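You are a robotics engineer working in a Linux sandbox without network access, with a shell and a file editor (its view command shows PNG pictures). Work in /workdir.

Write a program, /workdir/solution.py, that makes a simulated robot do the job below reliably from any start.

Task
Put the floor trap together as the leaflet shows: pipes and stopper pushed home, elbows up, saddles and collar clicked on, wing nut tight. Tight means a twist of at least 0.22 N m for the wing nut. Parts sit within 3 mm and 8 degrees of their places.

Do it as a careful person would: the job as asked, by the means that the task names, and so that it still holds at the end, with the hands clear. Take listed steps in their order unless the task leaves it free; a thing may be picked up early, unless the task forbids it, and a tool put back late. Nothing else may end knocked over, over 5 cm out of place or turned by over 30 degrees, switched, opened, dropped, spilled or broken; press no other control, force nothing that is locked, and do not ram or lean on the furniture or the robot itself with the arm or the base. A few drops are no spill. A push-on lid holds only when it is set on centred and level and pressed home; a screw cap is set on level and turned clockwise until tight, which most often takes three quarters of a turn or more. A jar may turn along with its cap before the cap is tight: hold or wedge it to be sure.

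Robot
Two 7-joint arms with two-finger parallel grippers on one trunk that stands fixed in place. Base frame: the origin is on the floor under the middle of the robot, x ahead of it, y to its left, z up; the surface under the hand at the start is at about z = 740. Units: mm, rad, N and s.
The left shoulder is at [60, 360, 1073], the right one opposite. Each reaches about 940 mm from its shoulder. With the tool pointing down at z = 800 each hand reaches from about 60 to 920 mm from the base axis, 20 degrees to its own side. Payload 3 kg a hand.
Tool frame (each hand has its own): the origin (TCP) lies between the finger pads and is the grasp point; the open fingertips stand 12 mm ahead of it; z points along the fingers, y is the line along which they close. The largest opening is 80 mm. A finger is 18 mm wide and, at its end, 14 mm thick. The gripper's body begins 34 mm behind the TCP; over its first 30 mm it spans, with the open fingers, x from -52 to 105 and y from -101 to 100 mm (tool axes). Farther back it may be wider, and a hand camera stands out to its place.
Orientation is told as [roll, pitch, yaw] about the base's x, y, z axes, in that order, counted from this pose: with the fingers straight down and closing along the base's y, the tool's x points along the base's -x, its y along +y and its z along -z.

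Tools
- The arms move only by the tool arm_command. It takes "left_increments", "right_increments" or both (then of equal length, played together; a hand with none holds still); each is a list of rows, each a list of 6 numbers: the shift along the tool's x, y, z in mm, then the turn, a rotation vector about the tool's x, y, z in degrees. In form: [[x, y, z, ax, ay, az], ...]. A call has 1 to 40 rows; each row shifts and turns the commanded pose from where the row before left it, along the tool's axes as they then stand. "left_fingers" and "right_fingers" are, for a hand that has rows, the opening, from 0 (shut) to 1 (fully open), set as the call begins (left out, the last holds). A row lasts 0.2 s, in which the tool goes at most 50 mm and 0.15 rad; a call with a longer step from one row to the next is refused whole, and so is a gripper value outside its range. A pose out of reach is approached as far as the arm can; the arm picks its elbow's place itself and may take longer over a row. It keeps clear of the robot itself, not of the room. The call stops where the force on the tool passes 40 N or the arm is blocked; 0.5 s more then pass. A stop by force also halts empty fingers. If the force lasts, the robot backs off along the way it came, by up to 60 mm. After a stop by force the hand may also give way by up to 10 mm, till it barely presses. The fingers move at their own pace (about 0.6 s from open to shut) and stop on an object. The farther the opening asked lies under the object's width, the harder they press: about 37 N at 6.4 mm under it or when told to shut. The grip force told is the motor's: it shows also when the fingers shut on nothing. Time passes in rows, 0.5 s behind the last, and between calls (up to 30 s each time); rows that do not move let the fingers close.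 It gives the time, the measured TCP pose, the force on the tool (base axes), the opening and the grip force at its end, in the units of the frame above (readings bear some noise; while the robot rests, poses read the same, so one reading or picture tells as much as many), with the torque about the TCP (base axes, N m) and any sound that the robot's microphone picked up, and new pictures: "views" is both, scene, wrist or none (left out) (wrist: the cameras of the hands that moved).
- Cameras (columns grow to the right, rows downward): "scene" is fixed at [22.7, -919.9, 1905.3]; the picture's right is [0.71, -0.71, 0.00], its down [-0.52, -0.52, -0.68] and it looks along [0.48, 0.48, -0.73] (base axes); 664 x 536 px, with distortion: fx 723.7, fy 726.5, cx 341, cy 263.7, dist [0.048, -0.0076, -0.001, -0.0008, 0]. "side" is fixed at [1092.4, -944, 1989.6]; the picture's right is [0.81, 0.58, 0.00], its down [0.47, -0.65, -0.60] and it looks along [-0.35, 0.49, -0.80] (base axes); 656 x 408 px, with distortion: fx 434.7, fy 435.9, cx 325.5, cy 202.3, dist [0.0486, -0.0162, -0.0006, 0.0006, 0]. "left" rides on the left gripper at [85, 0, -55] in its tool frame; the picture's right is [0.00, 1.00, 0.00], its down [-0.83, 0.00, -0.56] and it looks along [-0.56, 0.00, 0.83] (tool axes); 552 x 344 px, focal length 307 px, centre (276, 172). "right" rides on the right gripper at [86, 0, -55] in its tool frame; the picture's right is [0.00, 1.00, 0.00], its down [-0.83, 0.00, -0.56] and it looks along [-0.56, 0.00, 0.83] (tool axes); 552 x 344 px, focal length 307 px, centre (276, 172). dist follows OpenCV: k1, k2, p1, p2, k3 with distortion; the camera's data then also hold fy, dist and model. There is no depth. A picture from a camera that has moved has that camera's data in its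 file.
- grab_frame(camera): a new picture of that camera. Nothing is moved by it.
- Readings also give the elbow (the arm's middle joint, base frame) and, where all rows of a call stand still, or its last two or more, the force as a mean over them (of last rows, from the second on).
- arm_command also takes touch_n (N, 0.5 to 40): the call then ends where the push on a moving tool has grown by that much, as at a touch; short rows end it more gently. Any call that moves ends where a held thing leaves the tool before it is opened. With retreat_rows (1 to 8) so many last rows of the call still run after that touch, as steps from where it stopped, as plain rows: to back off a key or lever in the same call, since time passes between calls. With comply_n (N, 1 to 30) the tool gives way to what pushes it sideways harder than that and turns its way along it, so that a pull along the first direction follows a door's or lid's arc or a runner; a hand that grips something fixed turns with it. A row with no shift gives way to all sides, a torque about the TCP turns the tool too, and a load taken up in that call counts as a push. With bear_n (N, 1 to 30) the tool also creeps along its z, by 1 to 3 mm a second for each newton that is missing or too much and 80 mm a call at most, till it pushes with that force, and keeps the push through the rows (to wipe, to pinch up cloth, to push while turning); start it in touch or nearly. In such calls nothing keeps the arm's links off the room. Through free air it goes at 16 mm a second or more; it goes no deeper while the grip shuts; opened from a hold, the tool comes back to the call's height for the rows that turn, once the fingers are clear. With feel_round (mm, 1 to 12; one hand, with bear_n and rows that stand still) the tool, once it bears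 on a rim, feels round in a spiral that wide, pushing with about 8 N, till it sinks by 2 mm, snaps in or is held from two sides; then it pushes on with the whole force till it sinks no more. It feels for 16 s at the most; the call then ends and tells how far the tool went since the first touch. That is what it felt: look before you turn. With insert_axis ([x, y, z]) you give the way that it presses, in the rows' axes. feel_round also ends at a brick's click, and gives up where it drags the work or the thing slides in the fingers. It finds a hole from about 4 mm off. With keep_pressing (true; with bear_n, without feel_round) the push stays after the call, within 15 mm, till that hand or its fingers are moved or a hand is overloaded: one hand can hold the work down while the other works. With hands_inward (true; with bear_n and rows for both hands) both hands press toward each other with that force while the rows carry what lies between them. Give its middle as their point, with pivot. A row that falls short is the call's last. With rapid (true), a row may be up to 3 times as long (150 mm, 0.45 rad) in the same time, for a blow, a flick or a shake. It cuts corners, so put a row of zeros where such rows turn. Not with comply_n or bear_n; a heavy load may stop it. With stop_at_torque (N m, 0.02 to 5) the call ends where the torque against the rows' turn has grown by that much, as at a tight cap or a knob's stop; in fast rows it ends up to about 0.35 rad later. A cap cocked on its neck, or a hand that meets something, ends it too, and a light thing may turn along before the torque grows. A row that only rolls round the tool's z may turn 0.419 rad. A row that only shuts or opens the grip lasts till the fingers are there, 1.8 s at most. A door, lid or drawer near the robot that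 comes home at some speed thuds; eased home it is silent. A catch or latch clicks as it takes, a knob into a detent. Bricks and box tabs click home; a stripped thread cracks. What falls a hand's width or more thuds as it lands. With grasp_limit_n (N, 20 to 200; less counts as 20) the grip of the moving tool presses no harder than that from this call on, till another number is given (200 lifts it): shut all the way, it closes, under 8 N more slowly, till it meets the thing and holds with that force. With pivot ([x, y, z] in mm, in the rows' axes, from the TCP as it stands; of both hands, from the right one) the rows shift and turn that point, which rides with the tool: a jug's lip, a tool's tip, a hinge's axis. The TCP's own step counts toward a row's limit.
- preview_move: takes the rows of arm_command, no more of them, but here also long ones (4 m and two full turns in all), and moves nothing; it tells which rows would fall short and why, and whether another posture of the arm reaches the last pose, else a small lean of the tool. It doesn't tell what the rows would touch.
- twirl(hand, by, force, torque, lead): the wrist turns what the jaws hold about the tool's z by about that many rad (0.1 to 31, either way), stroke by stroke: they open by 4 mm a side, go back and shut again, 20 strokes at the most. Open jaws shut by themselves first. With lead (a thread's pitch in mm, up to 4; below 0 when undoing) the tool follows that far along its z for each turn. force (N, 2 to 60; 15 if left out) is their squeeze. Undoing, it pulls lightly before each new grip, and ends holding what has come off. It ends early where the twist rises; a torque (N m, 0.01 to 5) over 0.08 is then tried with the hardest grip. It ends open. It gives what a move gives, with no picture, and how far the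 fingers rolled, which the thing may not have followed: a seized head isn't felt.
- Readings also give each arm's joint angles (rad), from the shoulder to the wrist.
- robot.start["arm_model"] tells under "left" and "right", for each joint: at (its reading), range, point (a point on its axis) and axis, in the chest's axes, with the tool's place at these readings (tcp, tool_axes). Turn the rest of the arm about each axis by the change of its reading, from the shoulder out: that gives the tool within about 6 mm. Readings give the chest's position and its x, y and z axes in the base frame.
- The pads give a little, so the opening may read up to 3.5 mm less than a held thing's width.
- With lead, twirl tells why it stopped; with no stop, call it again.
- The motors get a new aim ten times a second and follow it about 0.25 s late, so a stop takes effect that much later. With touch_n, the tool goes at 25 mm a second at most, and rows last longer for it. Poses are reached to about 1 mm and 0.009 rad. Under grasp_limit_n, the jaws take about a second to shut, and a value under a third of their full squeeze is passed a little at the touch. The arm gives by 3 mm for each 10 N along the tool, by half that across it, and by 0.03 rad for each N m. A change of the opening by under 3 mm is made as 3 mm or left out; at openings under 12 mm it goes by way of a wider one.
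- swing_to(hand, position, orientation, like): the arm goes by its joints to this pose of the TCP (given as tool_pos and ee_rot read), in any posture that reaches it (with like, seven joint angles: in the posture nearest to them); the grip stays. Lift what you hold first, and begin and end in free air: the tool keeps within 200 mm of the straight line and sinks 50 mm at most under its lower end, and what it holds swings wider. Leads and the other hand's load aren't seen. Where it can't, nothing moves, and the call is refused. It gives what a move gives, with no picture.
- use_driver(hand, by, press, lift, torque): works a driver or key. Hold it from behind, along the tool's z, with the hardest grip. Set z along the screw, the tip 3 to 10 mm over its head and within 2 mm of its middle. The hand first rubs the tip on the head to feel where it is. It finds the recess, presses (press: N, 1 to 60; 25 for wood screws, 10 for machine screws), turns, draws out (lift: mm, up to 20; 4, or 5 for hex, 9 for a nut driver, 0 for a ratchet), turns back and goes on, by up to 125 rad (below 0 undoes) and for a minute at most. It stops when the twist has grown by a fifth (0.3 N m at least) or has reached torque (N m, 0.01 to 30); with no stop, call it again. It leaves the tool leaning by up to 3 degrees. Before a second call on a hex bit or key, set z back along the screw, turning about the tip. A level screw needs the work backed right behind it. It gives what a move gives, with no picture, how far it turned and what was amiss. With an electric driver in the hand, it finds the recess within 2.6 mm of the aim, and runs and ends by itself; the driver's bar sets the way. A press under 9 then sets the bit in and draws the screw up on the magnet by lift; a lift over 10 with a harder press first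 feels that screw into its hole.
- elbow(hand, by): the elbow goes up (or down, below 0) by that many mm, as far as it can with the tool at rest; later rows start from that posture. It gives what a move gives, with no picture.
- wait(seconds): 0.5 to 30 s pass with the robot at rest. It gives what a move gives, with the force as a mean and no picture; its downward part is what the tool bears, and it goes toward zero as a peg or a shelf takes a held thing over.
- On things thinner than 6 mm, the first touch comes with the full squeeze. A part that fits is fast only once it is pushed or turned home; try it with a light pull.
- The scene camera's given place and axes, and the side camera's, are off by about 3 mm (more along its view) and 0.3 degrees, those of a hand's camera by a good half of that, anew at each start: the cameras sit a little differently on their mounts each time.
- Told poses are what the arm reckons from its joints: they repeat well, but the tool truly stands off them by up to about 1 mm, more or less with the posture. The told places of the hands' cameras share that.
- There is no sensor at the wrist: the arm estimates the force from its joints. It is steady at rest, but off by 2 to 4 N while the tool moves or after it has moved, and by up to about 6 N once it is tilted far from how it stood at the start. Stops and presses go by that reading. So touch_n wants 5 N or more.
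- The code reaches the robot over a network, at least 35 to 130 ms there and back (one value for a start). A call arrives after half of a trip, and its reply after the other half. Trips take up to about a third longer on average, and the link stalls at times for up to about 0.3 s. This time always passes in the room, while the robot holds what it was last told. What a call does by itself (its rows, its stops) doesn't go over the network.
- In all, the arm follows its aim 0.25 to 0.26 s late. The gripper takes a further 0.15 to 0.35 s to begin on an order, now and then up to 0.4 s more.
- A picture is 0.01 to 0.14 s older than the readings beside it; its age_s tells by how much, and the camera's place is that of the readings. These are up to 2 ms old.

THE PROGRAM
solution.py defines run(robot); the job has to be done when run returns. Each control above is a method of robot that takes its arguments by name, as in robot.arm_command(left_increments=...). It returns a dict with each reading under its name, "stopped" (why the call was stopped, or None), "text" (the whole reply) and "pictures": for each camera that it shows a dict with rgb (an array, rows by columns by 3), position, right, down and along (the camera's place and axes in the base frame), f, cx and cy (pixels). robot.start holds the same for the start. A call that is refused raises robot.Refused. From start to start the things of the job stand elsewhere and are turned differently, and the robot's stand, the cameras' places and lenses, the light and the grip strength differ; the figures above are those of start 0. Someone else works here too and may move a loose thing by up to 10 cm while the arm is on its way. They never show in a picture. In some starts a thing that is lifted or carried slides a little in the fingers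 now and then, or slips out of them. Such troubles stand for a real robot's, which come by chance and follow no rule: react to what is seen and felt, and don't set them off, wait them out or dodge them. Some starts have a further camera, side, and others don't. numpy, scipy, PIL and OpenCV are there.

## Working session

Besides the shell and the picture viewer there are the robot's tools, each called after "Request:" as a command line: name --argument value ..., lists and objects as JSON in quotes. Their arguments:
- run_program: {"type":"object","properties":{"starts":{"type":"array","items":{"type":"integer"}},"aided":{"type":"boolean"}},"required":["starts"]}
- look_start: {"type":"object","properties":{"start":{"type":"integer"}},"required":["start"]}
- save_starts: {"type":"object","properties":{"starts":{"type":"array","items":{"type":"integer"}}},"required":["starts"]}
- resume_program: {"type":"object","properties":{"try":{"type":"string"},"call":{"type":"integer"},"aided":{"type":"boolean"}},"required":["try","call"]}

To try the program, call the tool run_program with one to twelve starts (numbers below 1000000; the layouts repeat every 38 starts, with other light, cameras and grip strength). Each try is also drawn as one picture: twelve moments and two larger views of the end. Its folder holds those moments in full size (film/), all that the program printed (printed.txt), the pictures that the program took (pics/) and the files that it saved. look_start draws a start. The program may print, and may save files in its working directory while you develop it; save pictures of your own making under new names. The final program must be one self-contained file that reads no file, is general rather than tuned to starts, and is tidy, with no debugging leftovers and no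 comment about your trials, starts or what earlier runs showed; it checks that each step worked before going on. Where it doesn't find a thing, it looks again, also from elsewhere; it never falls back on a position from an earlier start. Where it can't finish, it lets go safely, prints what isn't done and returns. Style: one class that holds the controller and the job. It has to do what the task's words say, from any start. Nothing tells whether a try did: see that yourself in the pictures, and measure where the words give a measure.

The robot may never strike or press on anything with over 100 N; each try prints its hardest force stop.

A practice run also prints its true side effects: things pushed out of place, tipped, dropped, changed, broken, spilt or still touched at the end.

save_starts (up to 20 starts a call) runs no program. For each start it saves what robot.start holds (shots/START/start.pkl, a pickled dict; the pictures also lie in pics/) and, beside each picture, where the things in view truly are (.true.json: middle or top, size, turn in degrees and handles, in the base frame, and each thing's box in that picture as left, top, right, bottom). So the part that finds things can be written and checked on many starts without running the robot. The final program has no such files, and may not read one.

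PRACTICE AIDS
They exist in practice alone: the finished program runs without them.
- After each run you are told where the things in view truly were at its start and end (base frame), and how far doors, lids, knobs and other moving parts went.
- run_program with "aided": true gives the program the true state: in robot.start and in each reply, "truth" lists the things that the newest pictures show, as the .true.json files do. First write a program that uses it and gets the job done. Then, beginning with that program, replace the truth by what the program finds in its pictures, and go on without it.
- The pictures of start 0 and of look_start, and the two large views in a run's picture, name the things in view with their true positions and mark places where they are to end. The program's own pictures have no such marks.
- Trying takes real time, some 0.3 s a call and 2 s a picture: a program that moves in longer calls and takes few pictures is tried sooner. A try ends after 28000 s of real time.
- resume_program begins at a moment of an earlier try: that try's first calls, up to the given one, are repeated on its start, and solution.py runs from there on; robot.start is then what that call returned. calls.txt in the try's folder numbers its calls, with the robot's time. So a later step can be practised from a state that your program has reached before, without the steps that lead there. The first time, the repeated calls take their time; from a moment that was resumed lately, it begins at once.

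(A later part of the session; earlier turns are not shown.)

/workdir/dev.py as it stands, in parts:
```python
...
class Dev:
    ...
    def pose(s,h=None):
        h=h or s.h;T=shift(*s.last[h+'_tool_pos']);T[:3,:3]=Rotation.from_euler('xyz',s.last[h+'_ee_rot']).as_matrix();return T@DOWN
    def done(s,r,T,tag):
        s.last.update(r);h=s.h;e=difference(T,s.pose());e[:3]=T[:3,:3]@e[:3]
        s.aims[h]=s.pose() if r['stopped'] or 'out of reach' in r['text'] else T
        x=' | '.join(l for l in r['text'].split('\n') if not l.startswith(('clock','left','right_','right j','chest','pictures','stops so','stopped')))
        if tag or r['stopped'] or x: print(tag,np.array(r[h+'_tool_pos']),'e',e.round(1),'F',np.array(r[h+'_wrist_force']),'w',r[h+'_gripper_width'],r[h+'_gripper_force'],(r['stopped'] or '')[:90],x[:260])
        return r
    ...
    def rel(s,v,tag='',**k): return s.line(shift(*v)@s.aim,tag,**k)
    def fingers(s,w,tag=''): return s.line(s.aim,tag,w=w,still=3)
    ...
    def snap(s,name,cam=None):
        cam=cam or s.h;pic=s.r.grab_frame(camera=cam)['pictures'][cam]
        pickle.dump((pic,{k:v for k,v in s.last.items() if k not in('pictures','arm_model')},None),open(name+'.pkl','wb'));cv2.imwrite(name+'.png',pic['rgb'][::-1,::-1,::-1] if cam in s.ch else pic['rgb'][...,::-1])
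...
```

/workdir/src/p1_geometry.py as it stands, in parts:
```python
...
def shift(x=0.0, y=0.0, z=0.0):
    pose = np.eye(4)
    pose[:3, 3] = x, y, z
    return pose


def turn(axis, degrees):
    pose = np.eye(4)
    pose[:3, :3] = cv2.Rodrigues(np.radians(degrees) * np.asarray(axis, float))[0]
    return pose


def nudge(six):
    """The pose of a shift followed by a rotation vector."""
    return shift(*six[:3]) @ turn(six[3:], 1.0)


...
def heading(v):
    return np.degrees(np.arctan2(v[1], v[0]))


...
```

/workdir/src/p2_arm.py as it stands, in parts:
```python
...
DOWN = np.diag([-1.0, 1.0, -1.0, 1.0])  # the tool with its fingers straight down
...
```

```bash
cd /workdir; ls -la; ls runs; cat src/p1_geometry.py; cat src/p2_arm.py
```

```text
total 116
drwxr-xr-x  8 agent agent  4096 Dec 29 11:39 .
drwxr-xr-x 22 root  root   4096 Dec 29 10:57 ..
-rw-r--r--  1 agent agent  3556 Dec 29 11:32 ba.py
-rw-r--r--  1 agent agent  3098 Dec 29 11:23 base.py
-rw-r--r--  1 agent agent   386 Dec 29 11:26 crop.py
-rw-r--r--  1 agent agent  2730 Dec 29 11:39 dev.py
-rw-r--r--  1 agent agent  1398 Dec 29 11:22 geo.py
-rw-r--r--  1 agent agent   747 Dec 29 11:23 kin.py
-rw-r--r--  1 agent agent    43 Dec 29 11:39 last.sh
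-rw-r--r--  1 agent agent  1158 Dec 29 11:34 m_grip.py
-rw-r--r--  1 agent agent  3372 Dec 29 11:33 m_parts.py
-rw-r--r--  1 agent agent  1163 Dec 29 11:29 m_trap.py
-rw-r--r--  1 agent agent  1470 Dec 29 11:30 m_trap2.py
-rw-r--r--  1 agent agent   728 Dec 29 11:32 m_trap3.py
-rw-r--r--  1 agent agent  1314 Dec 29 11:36 m_x.py
-rw-r--r--  1 agent agent  5287 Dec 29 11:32 meas.py
drwxr-xr-x  2 agent agent  4096 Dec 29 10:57 pics
drwxr-xr-x 10 agent agent  4096 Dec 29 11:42 runs
-rw-r--r--  1 agent agent   753 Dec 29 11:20 sheet.py
drwxr-xr-x 40 agent agent  4096 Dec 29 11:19 shots
-rw-r--r--  1 agent agent 12515 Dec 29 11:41 solution.py
drwxr-xr-x  2 agent agent  4096 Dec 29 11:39 src
drwxr-xr-x  3 agent agent  4096 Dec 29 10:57 start0
drwxr-xr-x  2 agent agent  4096 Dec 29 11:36 tmp
-rw-r--r--  1 agent agent   227 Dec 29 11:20 truth.py
003_start6
004_start0
005_start0
006_start0
007_start0
008_start0
009_start0
010_start0
from types import SimpleNamespace as Record

import cv2
import numpy as np
from scipy.spatial.transform import Rotation

# ---------------------------------------------------------------- poses (4 x 4, mm and degrees)

X, Y, Z = np.eye(3)


def shift(x=0.0, y=0.0, z=0.0):
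    pose = np.eye(4)
    pose[:3, 3] = x, y, z
    return pose


def turn(axis, degrees):
    pose = np.eye(4)
    pose[:3, :3] = cv2.Rodrigues(np.radians(degrees) * np.asarray(axis, float))[0]
    return pose


def nudge(six):
    """The pose of a shift followed by a rotation vector."""
    return shift(*six[:3]) @ turn(six[3:], 1.0)


def inverse(pose):
    back = np.eye(4)
    back[:3, :3] = pose[:3, :3].T
    back[:3, 3] = -pose[:3, :3].T @ pose[:3, 3]
    return back


def difference(a, b):
    """The shift and rotation vector, in the axes of a, that lead from a to b."""
    step = inverse(a) @ b
    return np.r_[step[:3, 3], Rotation.from_matrix(step[:3, :3]).as_rotvec(degrees=True)]


def apply(pose, points):
    return points @ pose[:3, :3].T + pose[:3, 3]


def norm(v):
    return np.sqrt(np.sum(np.square(v), axis=-1))


def unit(v):
    return v / np.maximum(norm(v), 1e-9)[..., None]


def angle(a, b):
    return np.degrees(np.arccos(np.clip(unit(a) @ unit(b), -1, 1)))


def heading(v):
    return np.degrees(np.arctan2(v[1], v[0]))


# ---------------------------------------------------------------- solids, extruded along their own z

def tube(inner, outer, low, high, at=np.eye(4)):
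    return Record(at=at, back=inverse(at), low=low, high=high, inner=inner, outer=outer, corners=None)


def prism(corners, low, high, at=np.eye(4)):
    """A convex prism; the corners run counter-clockwise."""
    corners = np.array(corners, float)
    sides = unit(np.roll(corners, -1, 0) - corners)
    normals = np.c_[sides[:, 1], -sides[:, 0]]
    return Record(at=at, back=inverse(at), low=low, high=high, corners=corners,
                  normals=normals, offsets=np.sum(normals * corners, 1))


def box(x0, x1, y0, y1, low, high, at=np.eye(4)):
    return prism([(x0, y0), (x1, y0), (x1, y1), (x0, y1)], low, high, at)


def placed(solids, pose):
    return [Record(**{**vars(s), "at": pose @ s.at, "back": s.back @ inverse(pose)}) for s in solids]


def distance(solids, points):
    """The distance of each point from the nearest solid, negative inside; never too large."""
    nearest = np.full(len(points), np.inf)
    for s in solids:
        p = apply(s.back, points)
        along = np.maximum(s.low - p[:, 2], p[:, 2] - s.high)
        if s.corners is None:
            radius = np.hypot(p[:, 0], p[:, 1])
            across = np.maximum(radius - s.outer, s.inner - radius) if s.inner else radius - s.outer
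        else:
            across = (p[:, :2] @ s.normals.T - s.offsets).max(1)
        outside = np.hypot(np.maximum(along, 0), np.maximum(across, 0))
        nearest = np.minimum(nearest, outside + np.minimum(np.maximum(along, across), 0))
    return nearest


def first_hit(solids, eye, rays, shrink=0.0):
    """How many ray lengths from the eye each ray first meets a solid."""
    nearest = np.full(len(rays), np.inf)
    for s in solids:
        o, d = apply(s.back, eye), rays @ s.at[:3, :3] + 1e-9
        ends = (s.low + shrink - o[2]) / d[:, 2], (s.high - shrink - o[2]) / d[:, 2]
        enter, leave = np.maximum(np.minimum(*ends), 0), np.maximum(*ends)
        if s.corners is None:
            a, b, c = d[:, 0] ** 2 + d[:, 1] ** 2, d[:, :2] @ o[:2], o[:2] @ o[:2]
            half = np.sqrt(np.maximum(b * b - a * (c - (s.outer - shrink) ** 2), 0))
            enter, leave = np.maximum(enter, (-b - half) / a), np.minimum(leave, (-b + half) / a)
            if s.inner:
                half = np.sqrt(np.maximum(b * b - a * (c - (s.inner + shrink) ** 2), 0))
                enter = np.where(np.abs(enter * a + b) < half, (-b + half) / a, enter)
        else:
            rate = d[:, :2] @ s.normals.T + 1e-12
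            cross = (s.offsets - shrink - s.normals @ o[:2]) / rate
            enter = np.maximum(enter, np.where(rate < 0, cross, 0).max(1))
            leave = np.minimum(leave, np.where(rate > 0, cross, np.inf).min(1))
        nearest = np.where(enter < leave, np.minimum(nearest, enter), nearest)
    return nearest


def outline(solids, eye, spacing):
    """Points and tangents along the edges and the limbs that the solids show to an eye."""
    points, tangents = [], []
    for s in solids:
        lines, own, ways = [], [], []
        if s.corners is None:
            for radius in filter(None, (s.inner, s.outer)):
                a = np.linspace(0, 2 * np.pi, max(8, int(2 * np.pi * radius / spacing)), endpoint=False)
                for z in (s.low, s.high):
                    own.append(np.c_[radius * np.cos(a), radius * np.sin(a), 0 * a + z])
                    ways.append(np.c_[-np.sin(a), np.cos(a), 0 * a])
            o = apply(s.back, eye)
            a = np.arctan2(o[1], o[0]) + np.array([1, -1]) * np.arccos(min(1, s.outer / (norm(o[:2]) + 1e-9)))
            posts = s.outer * np.c_[np.cos(a), np.sin(a)]
        else:
            posts = s.corners
            lines = [((*a, z), (*b, z)) for a, b in zip(posts, np.roll(posts, -1, 0)) for z in (s.low, s.high)]
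        for a, b in np.array(lines + [((*p, s.low), (*p, s.high)) for p in posts]):
            count = int(norm(b - a) / spacing + 0.3)
            own.append(a + np.outer((np.arange(count) + 0.5) / max(count, 1), b - a))
            ways.append(np.tile(unit(b - a), (count, 1)))
        points.append(apply(s.at, np.vstack(own)))
        tangents.append(np.vstack(ways) @ s.at[:3, :3].T)
    return np.vstack(points), np.vstack(tangents)


# ---------------------------------------------------------------- the arm and the hand

DOWN = np.diag([-1.0, 1.0, -1.0, 1.0])  # the tool with its fingers straight down
PAD = 4.0  # the middle of the pads lies this far ahead of the TCP


def arm_chain(start, hand):
    model, chest = start["arm_model"][hand], np.eye(4)
    chest[:3, :3], chest[:3, 3] = np.transpose(start["chest axes"]), start["chest position"]
    tool = shift(*model["tcp"])
    tool[:3, :3] = Rotation.from_matrix(np.transpose(model["tool_axes"])).as_matrix()
    return Record(at=np.array(model["at"]), limits=np.array(model["range"]), tool=chest @ tool,
                  points=apply(chest, np.array(model["point"])), axes=unit(np.array(model["axis"])) @ chest[:3, :3].T)


def forward(chain, joints):
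    """For rows of joint angles: the tool's poses, and a point on each joint's axis and that axis."""
    count = len(joints)
    vectors = (joints - chain.at)[:, :, None] * chain.axes
    turns = Rotation.from_rotvec(vectors.reshape(-1, 3)).as_matrix().reshape(count, 7, 3, 3)
    steps = np.tile(np.eye(4), (count, 7, 1, 1))
    steps[..., :3, :3], steps[..., :3, 3] = turns, chain.points - np.einsum("nkij,kj->nki", turns, chain.points)
    for k in range(1, 7):
        steps[:, k] = steps[:, k - 1] @ steps[:, k]
    points = np.einsum("nkij,kj->nki", steps[..., :3, :3], chain.points) + steps[..., :3, 3]
    return steps[:, 6] @ chain.tool, points, np.einsum("nkij,kj->nki", steps[..., :3, :3], chain.axes)


def postures(chain, tools):
    """Joint angles, with the elbow up, for each of the tool's poses, and whether they reach it with room to spare."""
    tools = np.asarray(tools)
    joints = np.tile([0.0, 0.5, 0.0, 1.7, 0.0, 0.9, 0.0], (len(tools), 1))
    away = tools[:, :3, 3] - 150 * tools[:, :3, 2] - chain.points[0]
    joints[:, 0] = np.arctan2(away[:, 1], away[:, 0]) * np.sign(chain.axes[0, 2])
    free = [0, 1, 3, 4, 5, 6]
    for step in range(22):
        now, points, axes = forward(chain, joints)
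        twist = Rotation.from_matrix(tools[:, :3, :3] @ now[:, :3, :3].transpose(0, 2, 1))
        if step == 0:
            quaternion = twist.as_quat()
            joints[:, 6] = 2 * np.arctan2(np.sum(quaternion[:, :3] * axes[:, 6], 1), quaternion[:, 3])
            continue
        error = np.c_[(tools[:, :3, 3] - now[:, :3, 3]) / 300, twist.as_rotvec()]
        jacobian = np.concatenate([np.cross(axes, now[:, None, :3, 3] - points) / 300, axes], 2)[:, free]
        normal = jacobian @ jacobian.transpose(0, 2, 1) + (1e-4 + 0.1 * norm(error) ** 2)[:, None, None] * np.eye(6)
        joints[:, free] += np.linalg.solve(normal, jacobian @ error[..., None])[..., 0]
        joints[:, 3] = np.maximum(joints[:, 3], 0.55)
    middle = chain.limits[6].mean()
    joints[:, 6] = (joints[:, 6] - middle + np.pi) % (2 * np.pi) - np.pi + middle
    spare = np.minimum(joints - chain.limits[:, 0], chain.limits[:, 1] - joints).min(1)
    return joints, (norm(error) < 3e-3) & (spare > 0.1) & (joints[:, 3] > 0.68) & (joints[:, 5] > 0.22)
```

```bash
cd /workdir; cat dev.py; cat truth.py; head -c 5000 runs/010_start0/printed.txt; ls runs/010_start0 runs/010_start0/pics | head -80
```

```text
import pickle
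np.set_printoptions(precision=2,suppress=True,linewidth=200)
def ori(yaw=0,pitch=0,roll=0): return turn(Z,yaw)@turn(Y,pitch)@turn(X,roll)@DOWN
def grip(c,closing,approach):
    T=np.eye(4);T[:3,1]=unit(np.array(closing,float));T[:3,2]=unit(np.array(approach,float));T[:3,0]=np.cross(T[:3,1],T[:3,2]);T[:3,3]=c;return T@shift(z=-PAD)
class Dev:
    def __init__(s,robot,h):
        s.r=robot;s.last=dict(robot.start);s.h=h
        st=pickle.load(open('/workdir/shots/0/start.pkl','rb'));s.ch={k:arm_chain(st,k) for k in('left','right')};s.aims={k:s.pose(k) for k in s.ch}
    @property
    def aim(s): return s.aims[s.h]
    def pose(s,h=None):
        h=h or s.h;T=shift(*s.last[h+'_tool_pos']);T[:3,:3]=Rotation.from_euler('xyz',s.last[h+'_ee_rot']).as_matrix();return T@DOWN
    def done(s,r,T,tag):
        s.last.update(r);h=s.h;e=difference(T,s.pose());e[:3]=T[:3,:3]@e[:3]
        s.aims[h]=s.pose() if r['stopped'] or 'out of reach' in r['text'] else T
        x=' | '.join(l for l in r['text'].split('\n') if not l.startswith(('clock','left','right_','right j','chest','pictures','stops so','stopped')))
        if tag or r['stopped'] or x: print(tag,np.array(r[h+'_tool_pos']),'e',e.round(1),'F',np.array(r[h+'_wrist_force']),'w',r[h+'_gripper_width'],r[h+'_gripper_force'],(r['stopped'] or '')[:90],x[:260])
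        return r
    def line(s,T,tag='',step=25,w=None,still=0,**k):
        a=s.aim;d=difference(a,T);n=max(1,int(np.ceil(max(norm(d[:3])/step,norm(d[3:])/6))))
        P=[a@nudge(d*i/n) for i in range(n+1)]
        rows=[difference(p,q).tolist() for p,q in zip(P,P[1:])]+[[0.]*6]*still
        if w is not None: k[s.h+'_fingers']=w/80
        return s.done(s.r.arm_command(**{s.h+'_increments':rows},**k),T,tag)
    def rel(s,v,tag='',**k): return s.line(shift(*v)@s.aim,tag,**k)
    def fingers(s,w,tag=''): return s.line(s.aim,tag,w=w,still=3)
    def swing(s,T,tag=''):
        q,ok=postures(s.ch[s.h],[T])
        if not ok[0]: print('IK?',q)
        return s.done(s.r.swing_to(hand=s.h,position=T[:3,3].tolist(),orientation=Rotation.from_matrix((T@DOWN)[:3,:3]).as_euler('xyz').tolist(),like=q[0].tolist()),T,tag)
    def via(s,T,z,tag=''):
        s.rel([0,0,max(0,z-s.aim[2,3])]);s.swing(shift(z=max(0,z-T[2,3]))@T);s.line(T,tag)
    def snap(s,name,cam=None):
        cam=cam or s.h;pic=s.r.grab_frame(camera=cam)['pictures'][cam]
        pickle.dump((pic,{k:v for k,v in s.last.items() if k not in('pictures','arm_model')},None),open(name+'.pkl','wb'));cv2.imwrite(name+'.png',pic['rgb'][::-1,::-1,::-1] if cam in s.ch else pic['rgb'][...,::-1])
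    def pick(s,T,w,z=960):
        s.fingers(w);s.via(T@shift(z=-40),z);s.line(T,step=10);s.fingers(0,'grip')
TRAP=shift(694.8,-80.17,752)
import json,glob
def truth(i):
    T={}
    for f in glob.glob(f'shots/{i}/pics/*.true.json'):
        for t in json.load(open(f))['things']:
            T[(t['name'],tuple(t['centre']))]=t
    return [T[k] for k in sorted(T)]
over [ 717.9 -130.3  901.8] e [-0.2 -0.1 -0.2  0.1 -0.2  0.2] F [-0.3 -1.5 -0.6] w 0.0 28.7  
in [ 718.1 -130.5  900. ] e [-0.  -0.3  0.5  0.1 -0.2  0.2] F [-0.9 -1.5  0. ] w 0.0 28.6  
in [ 718.6 -131.2  899.2] e [ 0.5 -1.   2.2  0.2 -0.2  0.2] F [-0.6 -2.7  2.9] w 0.0 29.2  
in [ 718.6 -131.4  898.8] e [ 0.5 -1.2  4.3  0.2 -0.2  0.2] F [-1.2 -3.1  5.6] w 0.0 28.4  
in [ 718.6 -131.3  898.8] e [ 0.5 -1.1  6.8  0.2 -0.2  0.2] F [-3.3 -3.7 10.8] w 0.0 28.8  
in [ 718.7 -131.3  898.8] e [ 0.6 -1.1  9.3  0.2 -0.2  0.2] F [-4.3 -4.3 13.9] w 0.0 29.0  
in [ 718.8 -131.3  898.8] e [ 0.7 -1.1 11.8  0.2 -0.2  0.1] F [-6.2 -5.2 18.8] w 0.0 28.5  
in [ 718.9 -131.3  898.8] e [ 0.8 -1.1 14.3  0.2 -0.2  0.1] F [-7.4 -5.7 22.2] w 0.0 28.9  
in [ 719.3 -131.4  898.9] e [ 1.2 -1.2 16.9  0.2 -0.2  0.1] F [-9.3 -6.5 27.3] w 0.0 28.6  
in [ 719.4 -131.4  898.8] e [ 1.3 -1.2 19.3  0.2 -0.2  0. ] F [-11.   -7.2  30.8] w 0.0 28.7  
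over [639.9 -80.2 902.3] e [ 0.3 -0.   0.3  0.1 -0.  -0.2] F [-0.9 -0.5 -0.3] w 0.0 28.6  
in [639.9 -80.3 900. ] e [ 0.3 -0.1  0.5  0.1 -0.  -0.2] F [-0.2 -0.9  0.5] w 0.0 28.7  
in [639.7 -80.2 899.1] e [ 0.1 -0.   2.1  0.1 -0.1 -0.2] F [-2.2 -1.7  4.2] w 0.0 29.2  
in [639.5 -80.1 898.9] e [-0.1  0.1  4.4  0.1 -0.1 -0.2] F [-3.4 -1.9  7.2] w 0.0 28.7  
in [639.6 -80.1 898.8] e [ 0.   0.1  6.8  0.1 -0.2 -0.2] F [-5.3 -3.  12.9] w 0.0 29.2  
in [639.6 -80.1 898.8] e [ 0.   0.1  9.3  0.1 -0.3 -0.2] F [-6.9 -3.7 16.9] w 0.0 29.0  
in [639.6 -80.  898.8] e [ 0.   0.2 11.8  0.2 -0.4 -0.2] F [-9.1 -4.9 22.6] w 0.0 28.2  
in [639.8 -80.  898.8] e [ 0.2  0.2 14.3  0.1 -0.4 -0.2] F [-10.3  -5.8  25.9] w 0.0 29.4  
in [639.8 -80.  898.8] e [ 0.2  0.2 16.8  0.1 -0.5 -0.2] F [-12.9  -6.8  32. ] w 0.0 28.6  
in [639.8 -80.  898.8] e [ 0.2  0.2 19.3  0.1 -0.5 -0.2] F [-14.4  -7.8  35.7] w 0.0 29.1  
grip [ 675.9 -575.5  764.8] e [ 0.  -0.  -0.2  0.   0.  -0.2] F [-0.7  0.3 -1.2] w 30.6 37.4  
above [694.8 -80.5 949.9] e [ 0.  -0.3 -0.1  0.1 -0.  -0.1] F [ 0.4 -0.8 -3. ] w 30.6 37.2  
lid [695.1 -80.  912. ] e [ 0.3  0.2  0.   0.1 -0.  -0.2] F [-0.9 -0.9 -1. ] w 30.6 36.9  
in [694.8 -80.1 909.5] e [ 0.   0.1  0.   0.1 -0.  -0.2] F [-0.2  0.3 -0.3] w 30.6 37.0  
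in [694.9 -80.  907.4] e [ 0.1  0.2  0.4  0.1 -0.  -0.2] F [-0.4  0.4  0. ] w 30.6 36.6  
in [695.  -80.  906.2] e [ 0.2  0.2  1.7  0.   0.  -0.2] F [-0.6  0.6  0.9] w 30.6 36.9  
in [695.1 -80.  906.1] e [ 0.3  0.2  4.1  0.   0.  -0.2] F [-1.4  0.2  4.8] w 30.6 36.4  
in [694.8 -79.9 905. ] e [ 0.   0.3  5.5 -0.  -0.1 -0.2] F [-2.3  0.8  7.8] w 30.6 37.0  heard: snap
grip [ 563.5 -389.5  755.2] e [-0.  -0.3  0.2  0.2 -0.  -0.1] F [-0.9 -0.8 -0.7] w 17.0 36.7  
IK? [[ 0.42  0.51  0.    1.53 -0.    1.1  -3.77]]
above [694.7 -79.9 942.6] e [-0.1  0.3  0.6 -0.1 -0.1  0.1] F [-0.3  0.4 -0.9] w 17.0 37.7  
in [694.6 -80.1 940.3] e [-0.2  0.1  0.3 -0.1 -0.1  0.1] F [-0.1  0.3 -1.6] w 17.0 36.9  
in [694.7 -79.9 937.5] e [-0.1  0.3 -0.5 -0.1 -0.2  0.1] F [-0.3 -0.8 -0.2] w 17.0 36.2  
in [694.7 -80.  936.6] e [-0.1  0.2  0.6 -0.1 -0.1  0.1] F [-0.2 -1.3  0. ] w 17.0 36.8  
in [694.9 -80.2 934.1] e [ 0.1 -0.   0.1 -0.1 -0.1  0.1] F [ 0.2 -1.1 -0.9] w 17.0 36.9  
in [694.9 -80.2 931.7] e [ 0.1 -0.  -0.3 -0.1 -0.2  0.1] F [-0.6 -0.7 -1.2] w 17.0 37.3  
in [695.1 -79.9 930.5] e [ 0.3  0.3  0.5 -0.1 -0.1  0.1] F [-0.5 -0.6 -1.5] w 17.0 37.4  
in [695.7 -80.4 927.9] e [ 0.9 -0.2 -0.1 -0.1 -0.2  0.1] F [ 1.4 -1.3 -3.7] w 17.0 36.7  
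in [695.7 -80.4 927.9] e [ 0.9 -0.2  1.9 -0.1 -0.1  0.1] F [ 0.8 -3.   1. ] w 17.0 37.0  
turn [695.6 -80.4 927.7] e [ 0.8 -0.2  2.  -0.1  0.2 -0.1] F [ 1.7 -3.7  1.9] w 17.0 36.9  
turn [695.7 -80.4 927.6] e [ 0.9 -0.2  2.2  0.2  0.   0.1] F [ 2.2 -2.4 -0.1] w 17.0 36.9  
turn [695.7 -80.4 927.4] e [ 0.9 -0.2  2.3  0.2 -0.1 -0.1] F [ 2.2 -2.1  0.6] w 17.0 36.7  
turn [695.3 -80.2 927.3] e [ 0.5 -0.   2.5 -0.1 -0.3 -0.2] F [ 1.6 -2.5  1.3] w 17.0 37.0  
turn [695.4 -80.1 927.2] e [ 0.6  0.1  2.7 -0.1 -0.1 -0.1] F [ 5.5 -1.  -0.4] w 17.0 36.8  
runs/010_start0:
calls.txt
film
film.png
l0.pkl
l0.png
l1.pkl
l1.png
l2.pkl
l2.png
l3.pkl
l3.png
n0.pkl
n0.png
n1.pkl
n1.png
n2.pkl
n2.png
n3.pkl
n3.png
pics
printed.txt
solution.py

runs/010_start0/pics:
160_right.json
160_right.png
165_right.json
165_right.png
172_right.json
172_right.png
177_right.json
177_right.png
186_right.json
186_right.png
191_right.json
191_right.png
200_right.json
200_right.png
207_right.json
207_right.png
```

```bash
cd /workdir; cat sheet.py; python3 sheet.py tmp/a.png 3 1 runs/010_start0/l0.png runs/010_start0/l1.png runs/010_start0/l3.png runs/010_start0/n0.png runs/010_start0/n2.png runs/010_start0/n3.png; ls runs/006_start0 runs/005_start0 runs/004_start0; cat solution.py | tail -40; tail -20 runs/010_start0/calls.txt
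```

```text
import sys,cv2,numpy as np
def sheet(files,out,cols,scale=1.0,labels=None):
    ims=[cv2.imread(f) if isinstance(f,str) else f for f in files]
    ims=[cv2.resize(i,None,fx=scale,fy=scale,interpolation=cv2.INTER_AREA if scale<1 else cv2.INTER_CUBIC) for i in ims]
    h=max(i.shape[0] for i in ims);w=max(i.shape[1] for i in ims)
    rows=(len(ims)+cols-1)//cols
    S=np.zeros((rows*h,cols*w,3),np.uint8)
    for k,i in enumerate(ims):
        if labels: cv2.putText(i,str(labels[k]),(4,16),0,0.55,(0,255,255),2)
        S[k//cols*h:k//cols*h+i.shape[0],k%cols*w:k%cols*w+i.shape[1]]=i
    cv2.imwrite(out,S)
if __name__=='__main__':
    sheet(sys.argv[4:],sys.argv[1],int(sys.argv[2]),float(sys.argv[3]),[f.split('/')[-1][:-4] for f in sys.argv[4:]])
runs/004_start0:
a0.pkl
a0.png
a1.pkl
a1.png
a2.pkl
a2.png
calls.txt
film
film.png
pics
printed.txt
solution.py

runs/005_start0:
a0.pkl
a0.png
a1.pkl
a1.png
a2.pkl
a2.png
a3.pkl
a3.png
calls.txt
film
film.png
pics
printed.txt
solution.py

runs/006_start0:
baffle0.pkl
baffle0.png
baffle1.pkl
baffle1.png
branch0.pkl
branch0.png
branch1.pkl
branch1.png
branch2.pkl
branch2.png
branch3.pkl
branch3.png
bung0.pkl
bung0.png
bung1.pkl
bung1.png
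bung2.pkl
bung2.png
calls.txt
collar0.pkl
collar0.png
collar1.pkl
collar1.png
film
film.png
lid0.pkl
lid0.png
lid1.pkl
lid1.png
nut0.pkl
nut0.png
nut1.pkl
nut1.png
nut2.pkl
nut2.png
nut3.pkl
nut3.png
outlet0.pkl
outlet0.png
outlet1.pkl
outlet1.png
outlet2.pkl
outlet2.png
pics
printed.txt
saddle0.pkl
saddle0.png
saddle1.pkl
saddle1.png
saddle2.pkl
saddle2.png
saddle3.pkl
saddle3.png
solution.py
stop0.pkl
stop0.png
stop1.pkl
stop1.png
stop2.pkl
stop2.png
t0.pkl
t0.png
t1.pkl
t1.png
t10.pkl
t10.png
t2.pkl
t2.png
t3.pkl
t3.png
t4.pkl
t4.png
t5.pkl
t5.png
t6.pkl
t6.png
t7.pkl
t7.png
t8.pkl
t8.png
t9.pkl
t9.png
        P=[a@nudge(d*i/n) for i in range(n+1)]
        rows=[difference(p,q).tolist() for p,q in zip(P,P[1:])]+[[0.]*6]*still
        if w is not None: k[s.h+'_fingers']=w/80
        return s.done(s.r.arm_command(**{s.h+'_increments':rows},**k),T,tag)
    def rel(s,v,tag='',**k): return s.line(shift(*v)@s.aim,tag,**k)
    def fingers(s,w,tag=''): return s.line(s.aim,tag,w=w,still=3)
    def swing(s,T,tag=''):
        q,ok=postures(s.ch[s.h],[T])
        if not ok[0]: print('IK?',q)
        return s.done(s.r.swing_to(hand=s.h,position=T[:3,3].tolist(),orientation=Rotation.from_matrix((T@DOWN)[:3,:3]).as_euler('xyz').tolist(),like=q[0].tolist()),T,tag)
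    def via(s,T,z,tag=''):
        s.rel([0,0,max(0,z-s.aim[2,3])]);s.swing(shift(z=max(0,z-T[2,3]))@T);s.line(T,tag)
    def snap(s,name,cam=None):
        cam=cam or s.h;pic=s.r.grab_frame(camera=cam)['pictures'][cam]
        pickle.dump((pic,{k:v for k,v in s.last.items() if k not in('pictures','arm_model')},None),open(name+'.pkl','wb'));cv2.imwrite(name+'.png',pic['rgb'][::-1,::-1,::-1] if cam in s.ch else pic['rgb'][...,::-1])
    def pick(s,T,w,z=960):
        s.fingers(w);s.via(T@shift(z=-40),z);s.line(T,step=10);s.fingers(0,'grip')
TRAP=shift(694.8,-80.17,752)
def press(d,n,lim,v=(0,0,-2.5)):
    for i in range(n):
        r=d.rel(v,'in')
        if -np.dot(r[d.h+'_wrist_force'],unit(np.array(v)))>lim or r['stopped'] or 'heard' in r['text']: break
def run(robot):
    d=Dev(robot,'right')
    d.fingers(0)
    for az in (-65,180):
        a=np.radians(az);rad=np.array([np.cos(a),np.sin(a),0]);tan=np.cross(Z,rad)
        T=TRAP@grip(55.2*rad+[0,0,135+8+3],-tan,-Z)
        d.via(T,980,'over');press(d,9,33);d.rel([0,0,40])
    G=grip([0,0,21],Y,-Z)
    d.pick(shift(675.85,-575.45,740)@G,55,980);d.rel([0,0,30]);d.snap('l0')
    d.via(TRAP@shift(z=173)@G,1000,'above');d.snap('l1')
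    d.rel([0,0,-38],'lid',step=3,touch_n=8);press(d,8,10);d.snap('l2');d.line(d.pose());d.fingers(50);d.rel([0,0,50]);d.snap('l3')
    G=grip([0,0,11],Y,-Z)
    d.pick(shift(563.53,-389.21,740)@turn(Z,14.18)@G,36,980);d.rel([0,0,30]);d.snap('n0')
    d.via(TRAP@shift(z=175)@turn(Z,240)@G,1000,'above');d.snap('n1')
    press(d,8,5,(0,0,-2));d.snap('n2')
    for i in range(5):
        d.line(d.aim@turn(Z,60)@shift(z=.3),'turn')
    d.snap('n3')
158 192.3 s grab_frame
159 194.6 s arm_command
160 199.9 s swing_to
161 201.0 s arm_command
162 201.1 s grab_frame
163 201.8 s arm_command
164 202.6 s arm_command
165 203.4 s arm_command
166 204.1 s arm_command
167 204.9 s arm_command
168 205.7 s arm_command
169 206.4 s arm_command
170 207.2 s arm_command
171 207.3 s grab_frame
172 210.1 s arm_command
173 212.8 s arm_command
174 215.6 s arm_command
175 218.4 s arm_command
176 221.1 s arm_command
177 221.2 s grab_frame
```

View /workdir/tmp/a.png

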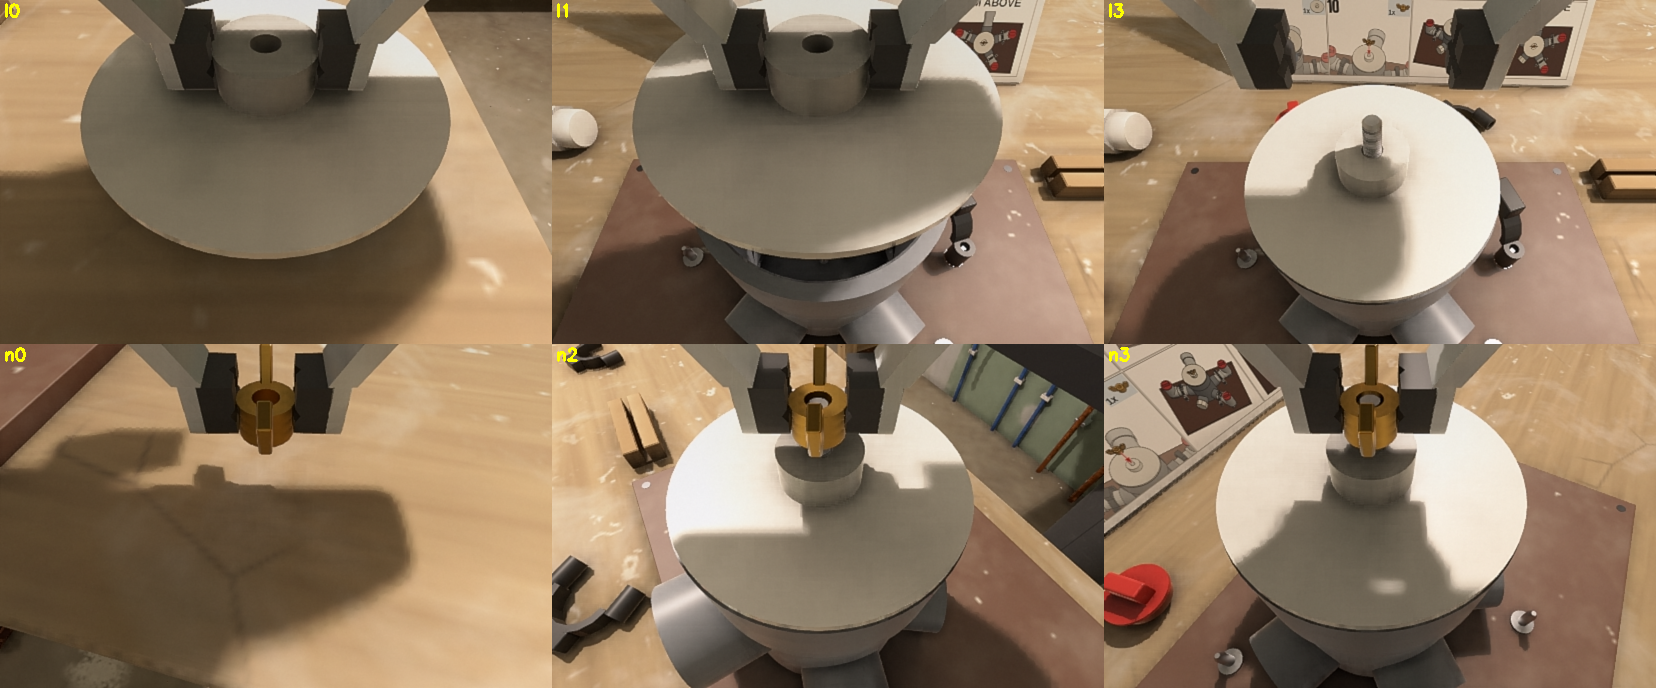

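View /workdir/start0/pics/000_scene.png

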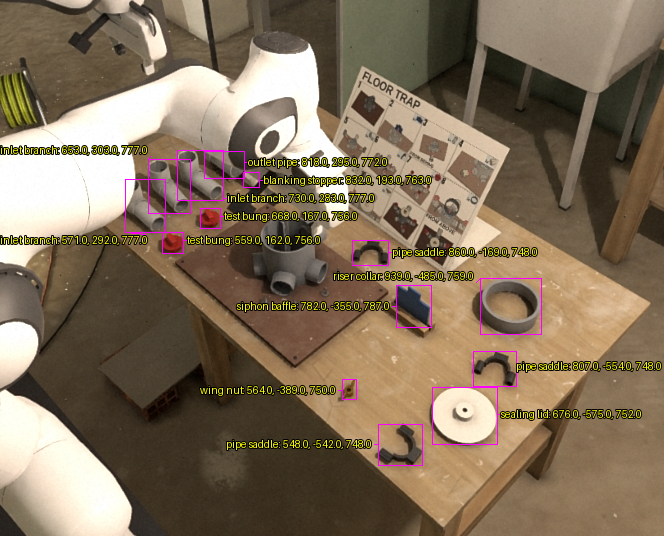

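```bash
cd /workdir; cat > exp.py <<'EOF'
def run(robot):
    d=Dev(robot,'right')
    print(d.pose())
    def roll(deg,dz,tag,n=9,**k):
        rows=[[0,0,dz/n,0,0,deg/n]]*n
        T=d.aim
        for r in rows: T=T@nudge(np.array(r))
        r=d.done(robot.arm_command(right_increments=rows,**k),T,tag)
        print('   T',r['right_wrist_torque'],'q7',r['right_joint angles'][6], 'yaw',heading(d.pose()[:3,0]))
        return r
    d.aims['right']=shift(694.8,-80.17,d.pose()[2,3])@turn(Z,heading(-d.pose()[:3,0]))@DOWN
    for i in range(16):
        d.fingers(58);roll(-180,0,'back');d.fingers(0,'shut')
        r=roll(180,0.62,'turn',stop_at_torque=0.35)
        if i%4==0: d.snap('s%d'%i)
        if r['stopped']:
            print(r['text']);break
    print(robot.wait(seconds=1)['right_wrist_torque'])
    d.snap('e')
    d.fingers(58);d.rel([0,0,60]);d.snap('f')
EOF
cat src/p1_geometry.py src/p2_arm.py dev.py exp.py > solution.py
```

```text
(no output)
```

Request:
resume_program --try "010_start0" --call 177

```text
start 0: the program ran to its end; ended at 324 s after 52 calls; force stops 0; side effects: none; picture: runs/011_start0/film.png
truly, at the start (base frame, mm): test bung middle [559.0, 162.0, 756.0], turned 79.0 degrees; test bung middle [852.0, 9.0, 756.0], turned -167.0 degrees; test bung middle [668.0, 167.0, 756.0], turned -107.0 degrees; siphon baffle middle [782.0, -355.0, 787.0], turned -90.0 degrees; sealing lid middle [676.0, -575.0, 752.0], turned 77.0 degrees; inlet branch middle [571.0, 292.0, 777.0], turned 179.0 degrees; pipe saddle middle [548.0, -542.0, 748.0], turned -84.0 degrees; inlet branch middle [653.0, 303.0, 777.0], turned 173.0 degrees; pipe saddle middle [807.0, -554.0, 748.0], turned 20.0 degrees; inlet branch middle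 [730.0, 283.0, 777.0], turned -178.0 degrees; pipe saddle middle [860.0, -169.0, 748.0], turned 36.0 degrees; blanking stopper middle [832.0, 193.0, 763.0], turned 178.0 degrees; outlet pipe middle [818.0, 295.0, 772.0], turned -180.0 degrees; riser collar middle [939.0, -485.0, 759.0], turned 171.0 degrees; wing nut middle [564.0, -389.0, 750.0], turned 14.0 degrees
truly, at the end (base frame, mm): test bung middle [559.0, 162.0, 756.0], turned 79.0 degrees; test bung middle [852.0, 9.0, 756.0], turned -167.0 degrees; test bung middle [668.0, 167.0, 756.0], turned -107.0 degrees; siphon baffle middle [719.0, -81.0, 830.0], turned -90.0 degrees; sealing lid middle [695.0, -80.0, 893.0], turned 77.0 degrees; inlet branch middle [571.0, 292.0, 777.0], turned 179.0 degrees; pipe saddle middle [727.0, -178.0, 784.0], turned -72.0 degrees; inlet branch middle [653.0, 303.0, 777.0], turned 173.0 degrees; pipe saddle middle [807.0, -554.0, 748.0], turned 20.0 degrees; inlet branch middle [730.0, 283.0, 777.0], turned -178.0 degrees; pipe saddle middle [860.0, -169.0, 748.0], turned 36.0 degrees; blanking stopper middle [832.0, 193.0, 763.0], turned 178.0 degrees; outlet pipe middle [818.0, 295.0, 772.0], turned -180.0 degrees; riser collar middle [695.0, -80.0, 868.0], turned 170.0 degrees; wing nut middle [695.0, -80.0, 916.0], turned -150.0 degrees; leaflet middle [1028.0, -122.0, 873.0], turned -91.0 degrees
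8.4 0.0  
   T [-0.05, 0.03, -0.04] q7 -1.655 yaw -59.22049678642246
shut [695.4 -79.8 920.1] e [ 0.6  0.4 -2.9 -0.  -0.1 -0.3] F [-0.1 -0.5  0.1] w 17.0 36.3  
turn [695.7 -80.6 919.8] e [ 0.9 -0.4 -2.5 -0.2 -0.2  0.1] F [ 2.1 -1.3  1.4] w 17.0 36.6  
   T [-0.11, 0.18, 0.02] q7 1.265 yaw 120.01131884980282
back [694.5 -80.2 919.1] e [-0.3 -0.  -3.2  0.1  0.2 -0.7] F [-0.4 -1.6 -0.6] w 58.4 0.0  
   T [-0.04, -0.03, 0.09] q7 -1.667 yaw -59.22049678642247
shut [695.2 -79.8 919. ] e [ 0.4  0.4 -3.3  0.2  0.2 -0.2] F [ 2.1  0.8 -0.3] w 17.0 36.9  
turn [695.7 -80.9 918.7] e [ 0.9 -0.7 -3.  -0.3 -0.   0. ] F [ 4.6 -1.5  0.6] w 17.0 36.7  
   T [-0.1, 0.18, 0.09] q7 1.26 yaw 120.0686146293159
back [694.7 -80.2 918.3] e [-0.1 -0.  -3.4  0.   0.2 -0.7] F [ 0.4 -0.1 -0.5] w 58.1 0.0  
   T [-0.05, -0.14, 0.11] q7 -1.655 yaw -59.22049678642247
shut [695.5 -80.1 918.6] e [ 0.7  0.1 -3.1  0.   0.2 -0.3] F [ 3.2  0.6 -1.2] w 17.0 36.9  
turn [695.8 -80.4 918.2] e [ 1.  -0.2 -2.9 -0.2 -0.2  0.2] F [ 1.6 -1.8  1.8] w 17.0 37.3  
   T [-0.08, -0.06, -0.02] q7 1.269 yaw 119.89672729077667
back [694.9 -80.  917.2] e [ 0.1  0.2 -3.9 -0.1  0.1 -0.7] F [-0.3 -0.5 -1.1] w 58.1 0.0  
   T [-0.21, 0.06, 0.0] q7 -1.662 yaw -59.27779256593555
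shut [695.2 -80.  917. ] e [ 0.4  0.2 -4.1 -0.1  0.1 -0.3] F [ 1.   0.3 -0.5] w 17.0 36.8  
turn [694.6 -80.4 917.1] e [ -0.2  -0.2  -3.4   0.    0.  -58.7] F [-1.6 -0.3 -0.7] w 16.6 37.1 stopped in row 7 (right hand): the torque grew by the amount asked; the commanded pose is  
   T [-0.02, 0.11, 0.11] q7 0.314 yaw 178.79678863022528
clock: 319.4
left_tool_pos: [399.9, 450.0, 1049.9]
left_ee_rot: [-0.002, 0.002, 0.002]
left_wrist_force: [-0.3, -2.4, -0.4]
left_wrist_torque: [0.29, -0.08, -0.11]
left_gripper_width: 80.0
left_gripper_force: 0.0
left_joint angles: [-0.246, -0.593, -0.012, 2.697, -0.007, 1.04, -0.251]
left_elbow: [-45.0, 335.0, 1381.0]
right_tool_pos: [694.6, -80.4, 917.1]
right_ee_rot: [0.0, 0.0, -0.021]
right_wrist_force: [-1.6, -0.3, -0.7]
right_wrist_torque: [-0.02, 0.11, 0.11]
right_gripper_width: 16.6
right_gripper_force: 37.1
right_joint angles: [0.66, 0.627, -0.297, 1.599, 0.213, 0.946, 0.314]
right_elbow: [271.9, -226.0, 1282.9]
right joints allow a turn about the tool's z of: [2.094, -4.538]
chest position: [0.0, -0.1, 1072.9]
chest axes: [[1.0, 0.0, 0.0], [0.0, 1.0, 0.0], [0.0, 0.0, 1.0]]
stopped in row 7 (right hand): the torque grew by the amount asked; the commanded pose is now the measured one
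[0.08, 0.03, 0.23]
```

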